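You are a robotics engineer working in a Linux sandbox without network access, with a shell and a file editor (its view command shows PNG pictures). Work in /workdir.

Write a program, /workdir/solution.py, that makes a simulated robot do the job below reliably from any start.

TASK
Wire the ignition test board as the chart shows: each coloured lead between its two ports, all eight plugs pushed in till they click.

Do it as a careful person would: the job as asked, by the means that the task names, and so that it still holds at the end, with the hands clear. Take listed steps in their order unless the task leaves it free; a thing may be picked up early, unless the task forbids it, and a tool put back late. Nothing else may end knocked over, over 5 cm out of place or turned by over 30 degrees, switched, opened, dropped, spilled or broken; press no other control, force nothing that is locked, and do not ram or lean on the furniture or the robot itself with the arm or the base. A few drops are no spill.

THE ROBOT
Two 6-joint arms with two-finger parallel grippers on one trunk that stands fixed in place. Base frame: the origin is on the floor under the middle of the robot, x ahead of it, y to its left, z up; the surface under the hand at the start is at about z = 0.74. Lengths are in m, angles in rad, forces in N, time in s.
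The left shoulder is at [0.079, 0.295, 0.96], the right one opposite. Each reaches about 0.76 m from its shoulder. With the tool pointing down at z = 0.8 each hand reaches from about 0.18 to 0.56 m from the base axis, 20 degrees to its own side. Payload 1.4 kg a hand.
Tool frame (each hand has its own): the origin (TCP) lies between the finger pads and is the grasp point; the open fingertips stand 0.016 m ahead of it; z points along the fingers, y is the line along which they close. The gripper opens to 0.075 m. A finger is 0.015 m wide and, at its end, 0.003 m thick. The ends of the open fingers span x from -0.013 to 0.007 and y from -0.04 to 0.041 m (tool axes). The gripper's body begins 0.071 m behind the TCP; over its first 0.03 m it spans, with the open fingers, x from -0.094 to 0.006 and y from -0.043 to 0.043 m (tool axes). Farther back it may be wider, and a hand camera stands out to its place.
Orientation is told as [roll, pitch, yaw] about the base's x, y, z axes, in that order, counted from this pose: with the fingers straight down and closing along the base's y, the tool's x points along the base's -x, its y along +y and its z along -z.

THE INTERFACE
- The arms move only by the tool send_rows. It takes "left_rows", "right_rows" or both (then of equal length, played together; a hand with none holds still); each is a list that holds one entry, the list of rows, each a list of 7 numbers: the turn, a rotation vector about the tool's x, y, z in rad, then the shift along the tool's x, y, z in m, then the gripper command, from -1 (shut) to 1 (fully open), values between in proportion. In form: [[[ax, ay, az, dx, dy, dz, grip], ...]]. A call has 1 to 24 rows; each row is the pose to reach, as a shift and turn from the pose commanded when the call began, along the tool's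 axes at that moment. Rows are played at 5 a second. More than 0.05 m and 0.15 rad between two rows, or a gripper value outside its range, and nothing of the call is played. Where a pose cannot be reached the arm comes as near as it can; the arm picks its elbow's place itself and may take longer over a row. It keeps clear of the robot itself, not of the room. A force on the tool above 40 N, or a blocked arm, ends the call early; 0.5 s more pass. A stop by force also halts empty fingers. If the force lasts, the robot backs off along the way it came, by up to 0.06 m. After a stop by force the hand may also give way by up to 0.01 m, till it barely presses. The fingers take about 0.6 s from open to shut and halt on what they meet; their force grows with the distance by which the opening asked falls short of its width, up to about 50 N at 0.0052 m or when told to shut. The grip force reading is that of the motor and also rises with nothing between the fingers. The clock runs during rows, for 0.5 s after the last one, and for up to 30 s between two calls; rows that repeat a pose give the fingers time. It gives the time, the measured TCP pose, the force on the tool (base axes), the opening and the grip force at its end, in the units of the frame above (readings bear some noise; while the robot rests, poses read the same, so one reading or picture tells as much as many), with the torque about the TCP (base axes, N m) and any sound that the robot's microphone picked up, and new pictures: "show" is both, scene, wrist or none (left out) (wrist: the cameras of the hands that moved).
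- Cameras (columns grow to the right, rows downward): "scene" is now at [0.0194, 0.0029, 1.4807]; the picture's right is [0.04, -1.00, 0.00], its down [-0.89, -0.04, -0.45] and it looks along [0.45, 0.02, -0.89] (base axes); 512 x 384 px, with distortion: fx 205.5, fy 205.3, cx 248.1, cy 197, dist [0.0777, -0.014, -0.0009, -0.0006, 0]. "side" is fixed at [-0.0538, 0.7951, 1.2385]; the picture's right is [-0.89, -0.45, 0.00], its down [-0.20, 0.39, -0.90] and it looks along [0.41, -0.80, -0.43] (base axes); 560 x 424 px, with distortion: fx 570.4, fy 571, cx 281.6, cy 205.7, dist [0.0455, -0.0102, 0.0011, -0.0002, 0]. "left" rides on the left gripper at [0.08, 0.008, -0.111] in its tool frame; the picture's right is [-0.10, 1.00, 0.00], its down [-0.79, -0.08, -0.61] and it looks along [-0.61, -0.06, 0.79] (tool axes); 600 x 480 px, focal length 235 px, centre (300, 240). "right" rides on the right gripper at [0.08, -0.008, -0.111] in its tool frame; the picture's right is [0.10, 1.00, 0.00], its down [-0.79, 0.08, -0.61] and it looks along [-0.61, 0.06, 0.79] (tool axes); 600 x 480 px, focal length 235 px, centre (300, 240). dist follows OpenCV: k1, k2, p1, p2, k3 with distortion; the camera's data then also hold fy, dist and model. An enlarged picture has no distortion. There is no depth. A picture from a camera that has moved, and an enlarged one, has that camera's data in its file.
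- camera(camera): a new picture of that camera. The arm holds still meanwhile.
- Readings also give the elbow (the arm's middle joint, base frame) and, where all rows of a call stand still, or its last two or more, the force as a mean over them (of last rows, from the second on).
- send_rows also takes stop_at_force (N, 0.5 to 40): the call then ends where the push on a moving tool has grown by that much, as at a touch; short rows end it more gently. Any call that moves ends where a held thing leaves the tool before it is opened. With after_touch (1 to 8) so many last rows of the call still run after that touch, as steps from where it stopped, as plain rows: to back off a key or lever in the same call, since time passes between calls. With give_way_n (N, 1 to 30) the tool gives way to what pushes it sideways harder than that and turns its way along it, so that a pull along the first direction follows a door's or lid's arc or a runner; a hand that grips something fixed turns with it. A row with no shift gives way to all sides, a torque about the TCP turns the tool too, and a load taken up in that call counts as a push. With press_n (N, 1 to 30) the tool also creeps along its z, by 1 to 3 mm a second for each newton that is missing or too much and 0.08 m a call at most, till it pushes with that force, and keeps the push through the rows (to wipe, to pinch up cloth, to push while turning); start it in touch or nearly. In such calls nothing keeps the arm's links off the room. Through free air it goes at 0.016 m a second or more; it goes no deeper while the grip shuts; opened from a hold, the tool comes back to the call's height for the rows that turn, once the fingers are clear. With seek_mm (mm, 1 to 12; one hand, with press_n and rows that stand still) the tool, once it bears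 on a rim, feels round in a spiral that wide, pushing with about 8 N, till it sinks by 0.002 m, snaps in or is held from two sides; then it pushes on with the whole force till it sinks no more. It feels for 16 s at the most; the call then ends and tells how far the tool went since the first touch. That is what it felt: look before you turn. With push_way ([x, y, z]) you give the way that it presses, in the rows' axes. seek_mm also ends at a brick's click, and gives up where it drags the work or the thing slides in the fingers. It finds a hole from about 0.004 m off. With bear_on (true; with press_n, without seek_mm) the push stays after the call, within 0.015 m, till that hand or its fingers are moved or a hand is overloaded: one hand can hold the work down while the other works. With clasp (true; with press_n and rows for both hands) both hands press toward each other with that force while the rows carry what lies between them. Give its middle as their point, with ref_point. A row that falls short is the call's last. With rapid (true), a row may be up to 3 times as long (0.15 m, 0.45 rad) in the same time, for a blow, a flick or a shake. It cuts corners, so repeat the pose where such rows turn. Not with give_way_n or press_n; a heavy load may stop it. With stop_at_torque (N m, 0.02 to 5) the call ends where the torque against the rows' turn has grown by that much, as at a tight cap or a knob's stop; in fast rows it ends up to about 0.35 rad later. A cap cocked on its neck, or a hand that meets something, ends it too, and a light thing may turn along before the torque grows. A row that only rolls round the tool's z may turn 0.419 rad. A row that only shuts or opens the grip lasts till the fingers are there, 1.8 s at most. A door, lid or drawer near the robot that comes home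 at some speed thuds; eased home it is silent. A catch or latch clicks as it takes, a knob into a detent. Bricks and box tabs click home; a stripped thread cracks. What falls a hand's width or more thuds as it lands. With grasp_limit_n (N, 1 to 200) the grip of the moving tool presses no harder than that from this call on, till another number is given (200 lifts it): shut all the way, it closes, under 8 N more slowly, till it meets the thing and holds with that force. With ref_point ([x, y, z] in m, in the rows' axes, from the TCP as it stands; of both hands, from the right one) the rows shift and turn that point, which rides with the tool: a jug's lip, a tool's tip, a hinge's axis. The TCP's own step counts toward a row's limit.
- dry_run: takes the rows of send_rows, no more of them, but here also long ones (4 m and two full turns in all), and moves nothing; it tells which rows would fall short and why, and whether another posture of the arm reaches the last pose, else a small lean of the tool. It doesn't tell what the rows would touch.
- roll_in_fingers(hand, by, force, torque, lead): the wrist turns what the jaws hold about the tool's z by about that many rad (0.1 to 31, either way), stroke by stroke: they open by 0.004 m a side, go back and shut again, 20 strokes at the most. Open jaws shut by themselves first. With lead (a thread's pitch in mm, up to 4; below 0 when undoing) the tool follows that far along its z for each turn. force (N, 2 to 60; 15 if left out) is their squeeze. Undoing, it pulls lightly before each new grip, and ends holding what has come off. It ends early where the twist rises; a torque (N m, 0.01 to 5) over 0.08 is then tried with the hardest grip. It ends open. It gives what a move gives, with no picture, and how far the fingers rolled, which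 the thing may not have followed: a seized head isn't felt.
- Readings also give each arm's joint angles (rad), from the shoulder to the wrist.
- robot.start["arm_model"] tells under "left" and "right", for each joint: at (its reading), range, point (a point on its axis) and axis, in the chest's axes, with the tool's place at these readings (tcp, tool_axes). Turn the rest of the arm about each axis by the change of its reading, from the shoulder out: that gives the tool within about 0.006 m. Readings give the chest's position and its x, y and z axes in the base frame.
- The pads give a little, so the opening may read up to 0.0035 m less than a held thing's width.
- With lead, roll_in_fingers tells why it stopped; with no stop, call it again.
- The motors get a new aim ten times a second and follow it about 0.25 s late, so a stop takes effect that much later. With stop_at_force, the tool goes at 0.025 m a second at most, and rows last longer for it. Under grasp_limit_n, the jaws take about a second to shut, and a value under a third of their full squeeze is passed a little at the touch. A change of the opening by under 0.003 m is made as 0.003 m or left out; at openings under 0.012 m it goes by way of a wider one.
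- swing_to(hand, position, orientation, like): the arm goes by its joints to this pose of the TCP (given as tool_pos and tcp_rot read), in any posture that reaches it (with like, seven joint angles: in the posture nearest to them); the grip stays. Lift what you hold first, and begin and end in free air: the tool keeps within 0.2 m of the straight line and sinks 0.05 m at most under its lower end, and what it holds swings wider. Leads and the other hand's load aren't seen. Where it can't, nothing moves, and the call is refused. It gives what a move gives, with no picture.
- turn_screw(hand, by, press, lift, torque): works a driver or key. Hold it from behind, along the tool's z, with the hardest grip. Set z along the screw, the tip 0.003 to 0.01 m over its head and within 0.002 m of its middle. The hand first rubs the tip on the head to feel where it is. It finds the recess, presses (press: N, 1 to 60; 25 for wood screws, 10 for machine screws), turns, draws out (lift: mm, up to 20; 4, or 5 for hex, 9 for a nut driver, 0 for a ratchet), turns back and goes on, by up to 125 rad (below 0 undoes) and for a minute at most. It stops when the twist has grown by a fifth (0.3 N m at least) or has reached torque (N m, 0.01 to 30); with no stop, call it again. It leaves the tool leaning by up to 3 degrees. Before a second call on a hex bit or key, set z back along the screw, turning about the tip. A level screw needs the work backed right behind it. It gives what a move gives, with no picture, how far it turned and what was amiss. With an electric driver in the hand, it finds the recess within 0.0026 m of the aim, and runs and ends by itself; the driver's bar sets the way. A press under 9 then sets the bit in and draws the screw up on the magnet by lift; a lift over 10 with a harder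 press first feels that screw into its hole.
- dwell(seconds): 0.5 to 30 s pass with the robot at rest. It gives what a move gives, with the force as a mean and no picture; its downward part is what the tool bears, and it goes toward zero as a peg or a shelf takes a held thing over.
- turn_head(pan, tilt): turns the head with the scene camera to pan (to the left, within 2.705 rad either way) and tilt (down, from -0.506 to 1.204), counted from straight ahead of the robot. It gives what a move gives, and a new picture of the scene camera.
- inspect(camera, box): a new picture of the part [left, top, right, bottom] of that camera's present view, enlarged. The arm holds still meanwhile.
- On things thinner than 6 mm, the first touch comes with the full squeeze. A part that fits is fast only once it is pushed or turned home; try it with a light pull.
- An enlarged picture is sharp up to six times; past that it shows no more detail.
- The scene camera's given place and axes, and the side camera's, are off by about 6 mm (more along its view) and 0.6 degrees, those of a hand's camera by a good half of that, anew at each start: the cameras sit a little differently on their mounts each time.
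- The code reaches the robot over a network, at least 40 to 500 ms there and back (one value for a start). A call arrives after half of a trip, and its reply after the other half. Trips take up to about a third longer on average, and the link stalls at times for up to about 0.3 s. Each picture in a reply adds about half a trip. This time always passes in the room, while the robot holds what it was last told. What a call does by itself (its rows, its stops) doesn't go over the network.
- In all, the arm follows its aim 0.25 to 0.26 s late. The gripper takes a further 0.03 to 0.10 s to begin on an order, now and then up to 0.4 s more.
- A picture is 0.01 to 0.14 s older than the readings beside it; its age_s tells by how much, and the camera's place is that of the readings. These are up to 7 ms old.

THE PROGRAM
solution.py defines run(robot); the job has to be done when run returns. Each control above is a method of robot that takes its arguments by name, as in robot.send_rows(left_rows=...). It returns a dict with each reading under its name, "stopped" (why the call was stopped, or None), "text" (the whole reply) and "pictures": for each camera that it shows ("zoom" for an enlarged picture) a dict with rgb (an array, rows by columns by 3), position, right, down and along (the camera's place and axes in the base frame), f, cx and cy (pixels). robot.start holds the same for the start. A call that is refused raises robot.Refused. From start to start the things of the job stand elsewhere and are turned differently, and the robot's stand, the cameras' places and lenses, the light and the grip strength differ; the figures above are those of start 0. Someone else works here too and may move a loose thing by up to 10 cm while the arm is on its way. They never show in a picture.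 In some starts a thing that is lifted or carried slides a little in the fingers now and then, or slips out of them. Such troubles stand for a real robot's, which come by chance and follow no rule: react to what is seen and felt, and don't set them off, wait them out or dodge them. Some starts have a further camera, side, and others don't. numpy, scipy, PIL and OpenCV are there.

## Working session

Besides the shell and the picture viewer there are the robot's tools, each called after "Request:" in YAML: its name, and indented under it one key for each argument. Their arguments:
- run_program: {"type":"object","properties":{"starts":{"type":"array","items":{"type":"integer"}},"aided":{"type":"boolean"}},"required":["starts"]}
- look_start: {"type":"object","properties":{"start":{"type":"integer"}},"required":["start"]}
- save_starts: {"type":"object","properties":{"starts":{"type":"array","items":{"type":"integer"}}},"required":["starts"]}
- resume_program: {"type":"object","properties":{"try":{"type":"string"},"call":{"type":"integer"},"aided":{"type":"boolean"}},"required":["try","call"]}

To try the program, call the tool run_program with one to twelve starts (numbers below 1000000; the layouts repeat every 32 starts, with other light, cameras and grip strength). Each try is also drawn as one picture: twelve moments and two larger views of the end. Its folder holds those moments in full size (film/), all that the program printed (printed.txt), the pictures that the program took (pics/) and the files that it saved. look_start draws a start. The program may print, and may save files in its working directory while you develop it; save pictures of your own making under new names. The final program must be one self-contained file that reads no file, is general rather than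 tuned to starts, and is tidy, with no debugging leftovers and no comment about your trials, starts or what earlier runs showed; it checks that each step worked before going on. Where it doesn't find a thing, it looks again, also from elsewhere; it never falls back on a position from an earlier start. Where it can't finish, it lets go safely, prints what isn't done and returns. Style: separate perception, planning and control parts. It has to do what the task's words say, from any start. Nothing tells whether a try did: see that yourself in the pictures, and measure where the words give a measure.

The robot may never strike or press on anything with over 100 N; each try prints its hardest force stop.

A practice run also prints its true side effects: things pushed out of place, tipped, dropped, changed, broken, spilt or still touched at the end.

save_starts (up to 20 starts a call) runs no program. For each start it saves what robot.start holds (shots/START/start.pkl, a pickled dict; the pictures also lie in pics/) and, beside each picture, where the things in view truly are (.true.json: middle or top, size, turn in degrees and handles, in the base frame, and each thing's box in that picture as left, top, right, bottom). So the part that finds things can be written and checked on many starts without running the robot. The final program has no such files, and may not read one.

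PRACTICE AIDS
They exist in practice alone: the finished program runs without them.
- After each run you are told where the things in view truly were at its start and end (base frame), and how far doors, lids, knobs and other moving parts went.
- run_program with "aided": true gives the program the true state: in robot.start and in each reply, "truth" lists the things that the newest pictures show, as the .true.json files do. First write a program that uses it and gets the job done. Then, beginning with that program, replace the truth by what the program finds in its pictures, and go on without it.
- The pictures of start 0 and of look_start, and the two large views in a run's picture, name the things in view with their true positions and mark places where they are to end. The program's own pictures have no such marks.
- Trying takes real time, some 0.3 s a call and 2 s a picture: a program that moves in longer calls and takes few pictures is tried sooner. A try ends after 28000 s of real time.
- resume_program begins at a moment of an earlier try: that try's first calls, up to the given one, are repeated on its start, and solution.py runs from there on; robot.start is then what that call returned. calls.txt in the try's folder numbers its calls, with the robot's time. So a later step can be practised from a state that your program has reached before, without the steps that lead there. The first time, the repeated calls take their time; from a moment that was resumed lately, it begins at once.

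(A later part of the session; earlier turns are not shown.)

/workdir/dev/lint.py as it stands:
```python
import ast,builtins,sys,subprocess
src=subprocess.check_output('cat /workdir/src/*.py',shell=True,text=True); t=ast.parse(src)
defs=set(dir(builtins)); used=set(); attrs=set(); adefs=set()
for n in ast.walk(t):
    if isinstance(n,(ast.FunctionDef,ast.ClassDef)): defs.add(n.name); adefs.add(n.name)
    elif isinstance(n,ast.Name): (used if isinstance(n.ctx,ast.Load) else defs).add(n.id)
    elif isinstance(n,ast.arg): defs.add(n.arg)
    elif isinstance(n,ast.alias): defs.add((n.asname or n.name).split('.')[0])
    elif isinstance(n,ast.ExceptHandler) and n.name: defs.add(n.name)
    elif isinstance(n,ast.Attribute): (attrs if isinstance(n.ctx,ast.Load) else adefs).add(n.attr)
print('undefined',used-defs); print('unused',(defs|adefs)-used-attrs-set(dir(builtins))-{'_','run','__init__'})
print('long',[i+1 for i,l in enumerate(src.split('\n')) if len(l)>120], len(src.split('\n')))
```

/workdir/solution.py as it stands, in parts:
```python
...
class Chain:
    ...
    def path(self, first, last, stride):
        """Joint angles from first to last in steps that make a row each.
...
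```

View /workdir/dev/out2.png

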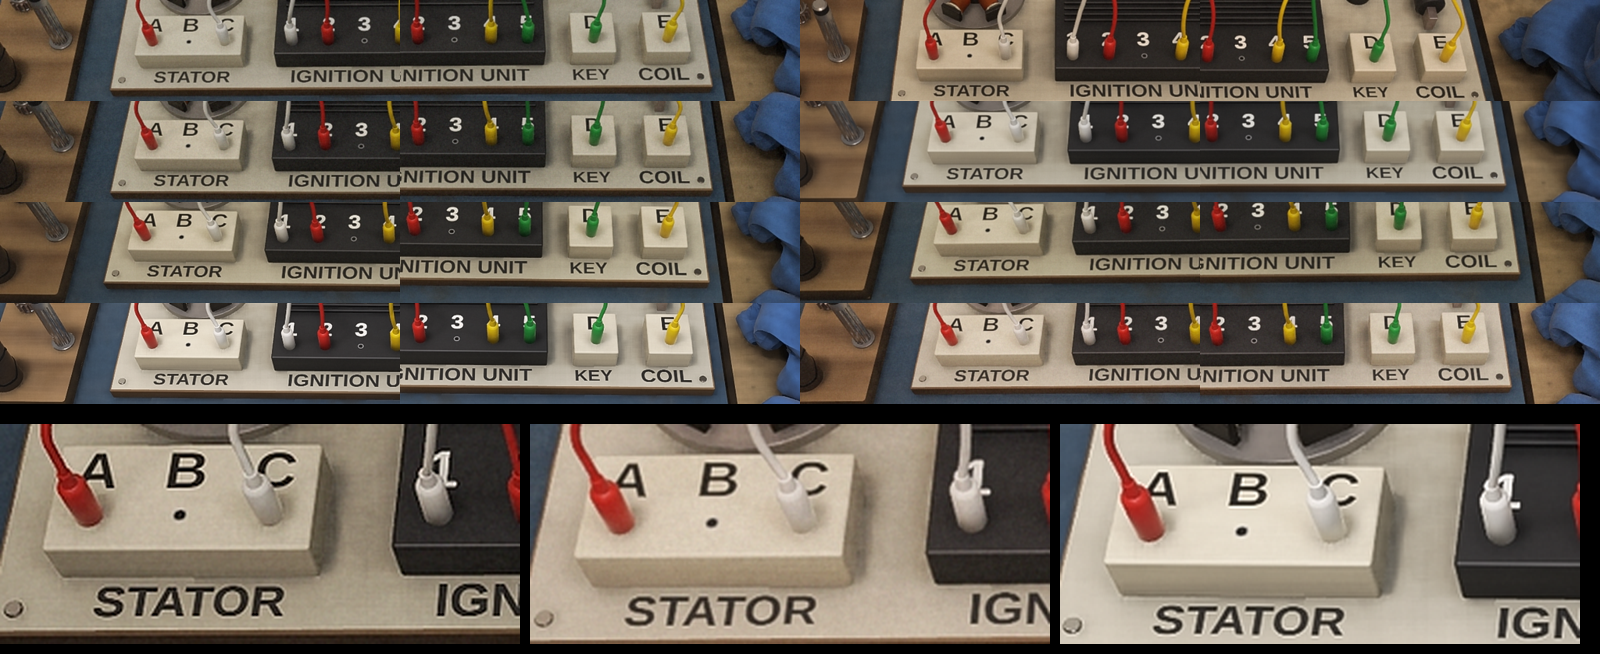

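View /workdir/dev/out.png

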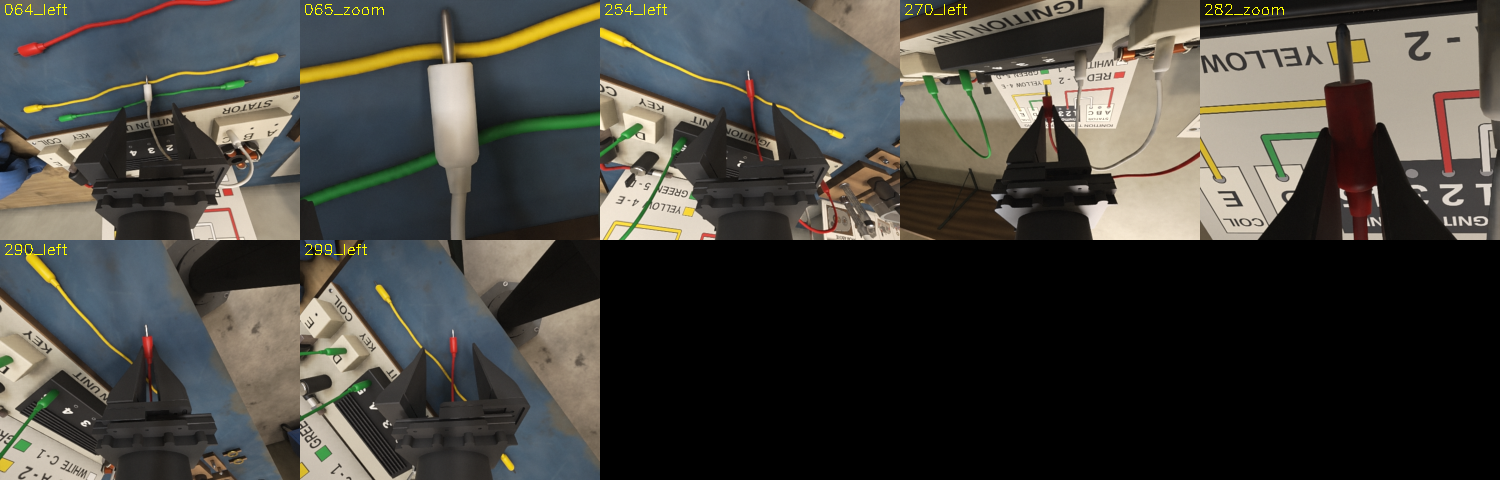

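```bash
cd /workdir && python3 - <<'E'
import glob,os
from PIL import Image, ImageDraw
def get(r,n):
    fs=glob.glob(f'runs/{r.replace(".","_start")}/pics/{n:03d}_*.png')
    return fs[0] if fs else None
sel=[('064.385',range(66,78)),('065.402',range(70,74)),('065.403',range(64,68)),('065.396',range(380,394))]
tiles=[]
for r,ns in sel:
    fs=[f for f in (get(r,n) for n in ns) if f]
    for f in fs[-4:]:
        im=Image.open(f).convert('RGB').resize((300,240)); ImageDraw.Draw(im).text((3,3),r+' '+os.path.basename(f)[:-4],fill=(255,255,0)); tiles.append(im)
sheet=Image.new('RGB',(1500,240*((len(tiles)+4)//5)))
for i,t in enumerate(tiles): sheet.paste(t,(i%5*300,i//5*240))
sheet.save('dev/out.png')
E
cmp solution.py runs/066_start415/solution.py && cmp solution.py runs/064_start384/solution.py && echo "same as tried"; python3 dev/lint.py; grep -n -E "^import|^from|open\(|imwrite|imread|pickle|truth|\.save\(|np\.load|print\(" solution.py; grep -n -i -E "#|trial|start [0-9]|earlier run|debug" solution.py | head -70; sed -n 1,30p solution.py; tail -60 solution.py
```

```text
same as tried
undefined set()
unused set()
long [] 2035
7:import copy
8:from collections import namedtuple
10:import cv2
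11:import numpy as np
12:from scipy.optimize import least_squares
13:from scipy.spatial.transform import Rotation
1503:    print("The %s hand's camera does not see its fingers clearly." % arm.hand)
1870:                print("While clearing off:", trouble)
1913:                print("Looking again:", trouble)
1961:                    print("Port %s has lost its plug." % port)
2013:                print("Setback:", trouble)
2027:        print("Nothing is wired:", trouble)
2032:        print("Not done:", ", ".join("%s plug in port %s" % (job.wires[port], port) for port in undone))
2034:        print("All eight plugs have clicked into their ports.")
19:# The board's own frame: origin in the mouth of port 3, x to its back, y to its left.
26:# A plug's pin, body and cable boot as (distance ahead of the body's face, radius).
35:# The hand, in its tool frame.  A finger's end runs from its toe, on the camera's side, to
36:# its heel.  The hand holds a plug aslant, with the pin leaning to the side of the camera,
37:# which so looks squarely at the plug.
53:# ======================================================================================
54:# Geometry
55:# ======================================================================================
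154:# ======================================================================================
155:# Perception
156:# ======================================================================================
249:# ---- The board -----------------------------------------------------------------------
477:# ---- Colours and the chart -----------------------------------------------------------
554:# ---- Plugs ---------------------------------------------------------------------------
556:# Probes round a plug's outline, in mm: ahead of its face, to the side, and beyond the
557:# rim that shows when it is seen aslant.  Those inside should bear its colour.
600:    def rate(trials):
601:        middles = middle + trials[:, :3] @ ways
602:        scores = colour_scores(view, tint, middles, pointing(trials[:, 3], trials[:, 4]))
603:        return scores - distance_cost(middles, trials[:, 4]) - 0.2 * ramp(-trials[:, 4], 0.05, 0.5)
606:    trials = np.c_[random.normal(size=(4000, 3)) * (spread[0], spread[0], spread[1]),
610:        elite = trials[np.argsort(-rate(trials))[:25]]
611:        trials = np.r_[elite, np.repeat(elite, 16, 0) + random.normal(size=(400, 5)) * jitter]
626:# What scores under SURE may well be a stretch of cable rather than a plug.
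834:# ---- The hand's own fingers ----------------------------------------------------------
860:# ======================================================================================
861:# Planning
862:# ======================================================================================
1016:# Holds and their costs.  Those with a small lean, or by the plug's front, serve only to lay it elsewhere.
1193:# ======================================================================================
1194:# Control
1195:# ======================================================================================
1293:    # ---- Seeing ----------------------------------------------------------------------
1340:    # ---- Moving ----------------------------------------------------------------------
1541:    # ---- Taking the plug -------------------------------------------------------------
1714:    # ---- Seating it ------------------------------------------------------------------
1843:    # ---- Laying it down --------------------------------------------------------------
"""Wire the ignition test board as its chart shows.

The head camera reads the chart and finds the board and the leads.  One plug at a time
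is then taken under the eye of a hand camera, stood upright over its port, steered into
the hole by the board's printing and pushed straight down till it clicks.
"""
import copy
from collections import namedtuple

import cv2
import numpy as np
from scipy.optimize import least_squares
from scipy.spatial.transform import Rotation

MM = 0.001
UP = np.array([0.0, 0.0, 1.0])
TABLE_Z = 0.74

# The board's own frame: origin in the mouth of port 3, x to its back, y to its left.
PORT_Y = {"A": 0.2234, "B": 0.1853, "C": 0.1472, "1": 0.076, "2": 0.038, "3": 0.0,
          "4": -0.038, "5": -0.076, "D": -0.145, "E": -0.222}
PORT_HEIGHT, PLATE_HEIGHT = 0.040, 0.014
PLATE_FRONT, PLATE_BACK, PLATE_SIDE, BLOCK_FRONT = -0.040, 0.178, 0.27, -0.017
LETTER_X, LABEL_X = 0.021, -0.0275

# A plug's pin, body and cable boot as (distance ahead of the body's face, radius).
PIN_LENGTH, BODY_LENGTH, BODY_RADIUS = 0.014, 0.0237, 0.006
PLUG_PARTS = [np.array(part) * MM for part in (
    [(0, 1.75), (12, 1.75), (13.4, 1.15), (14, 0.4)],
    [(-26.8, 3.7), (-25.8, 5.1), (-23.7, 6), (-0.8, 6), (0, 5.3)],
            behind = self.head_views((-0.06, 0.24))
            for colour in doubtful:
                found[colour] = max(found[colour], self.loose_plugs(behind, colour, (-0.04, 0.24)), key=certainty)
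        if found and max(map(certainty, found.values())) < SURE:
            above = [self.hand_views(arm) for arm in self.arms.values()]
            for colour in found:
                options = [self.loose_plugs(half, colour, (-0.27, 0.12)) for half in above]
                options.append(found[colour] or self.loose_plugs(views, colour, (-0.27, 0.04), FAINT))
                found[colour] = max(options, key=certainty)
        return found

    def choose(self, loose):
        moves = [move for colour, sightings in loose.items()
                 for move in self.planner.lead_moves(colour, sightings, self.open_ports(colour))]
        if not moves:
            raise Setback("no loose plug was seen within reach")
        return min(moves, key=lambda move: move.cost)

    def other_end(self, move, loose):
        """Where the other end of the moved lead is, if that is known."""
        ends = [self.board.ports[port] for port in self.board.seated if self.wires[port] == move.colour]
        ends += [s.plug.middle for s in loose[move.colour] if s.plug is not move.plug]
        return ends[0] if ends else None

    def wire(self):
        """Seat one plug after another.  Whatever goes wrong with one, a new look may set it right."""
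        setbacks = 0
        while setbacks < MOST_SETBACKS:
            transfer = None
            try:
                loose = self.survey()
                if not loose:
                    return
                move = self.choose(loose)
                transfer = Transfer(self.arms[move.hand], self.planner, move, self.open_ports(move.colour),
                                    self.other_end(move, loose))
                transfer.carry_out()
            except Exception as trouble:
                print("Setback:", trouble)
            if transfer is None:
                setbacks += 8
                self.planner.empty_places.clear()
            elif transfer.move.port not in self.board.seated:
                setbacks += 1
                self.planner.failures.append(transfer.move)


def run(robot):
    job = Job(robot)
    try:
        job.prepare()
    except Setback as trouble:
        print("Nothing is wired:", trouble)
        return
    job.wire()
    undone = [port for colour in COLOURS for port in job.open_ports(colour)]
    if undone:
        print("Not done:", ", ".join("%s plug in port %s" % (job.wires[port], port) for port in undone))
    else:
        print("All eight plugs have clicked into their ports.")
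```

View /workdir/dev/out.png

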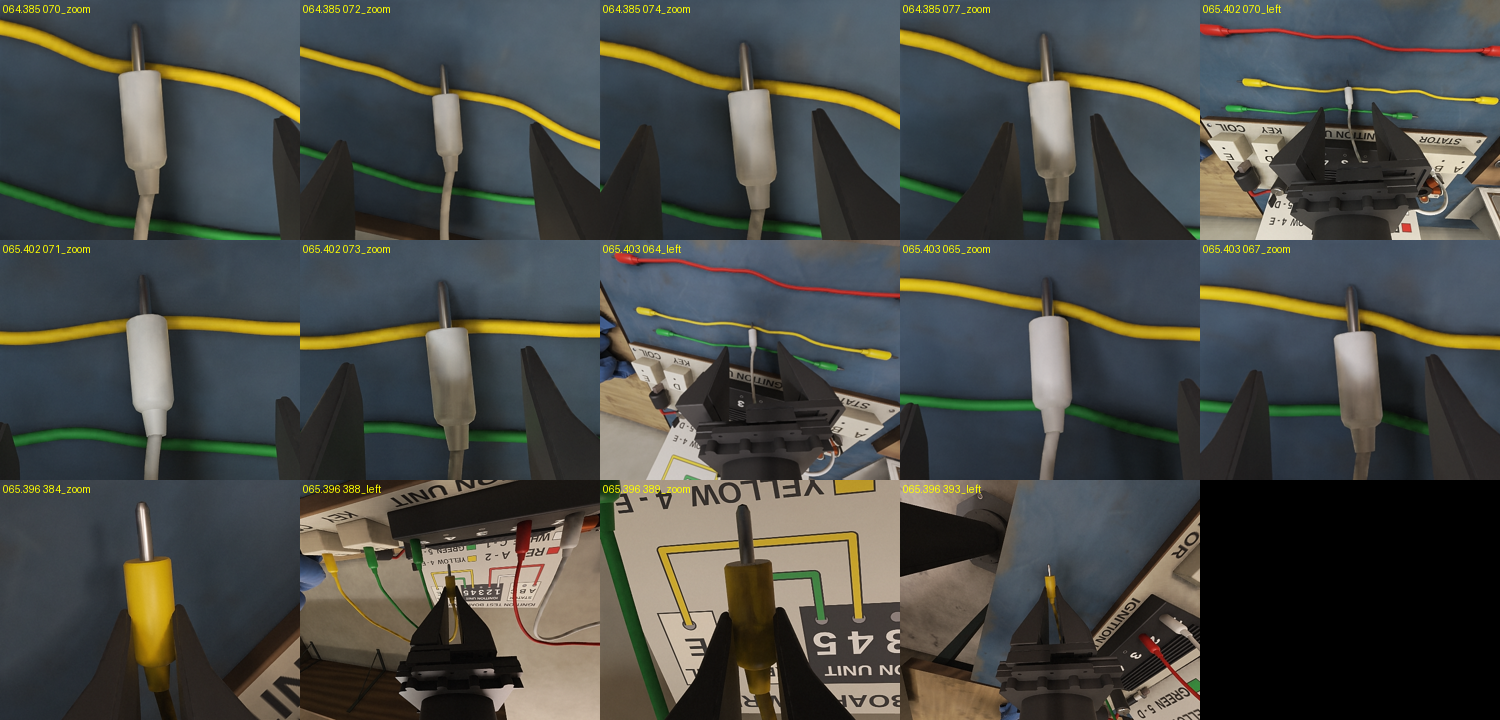

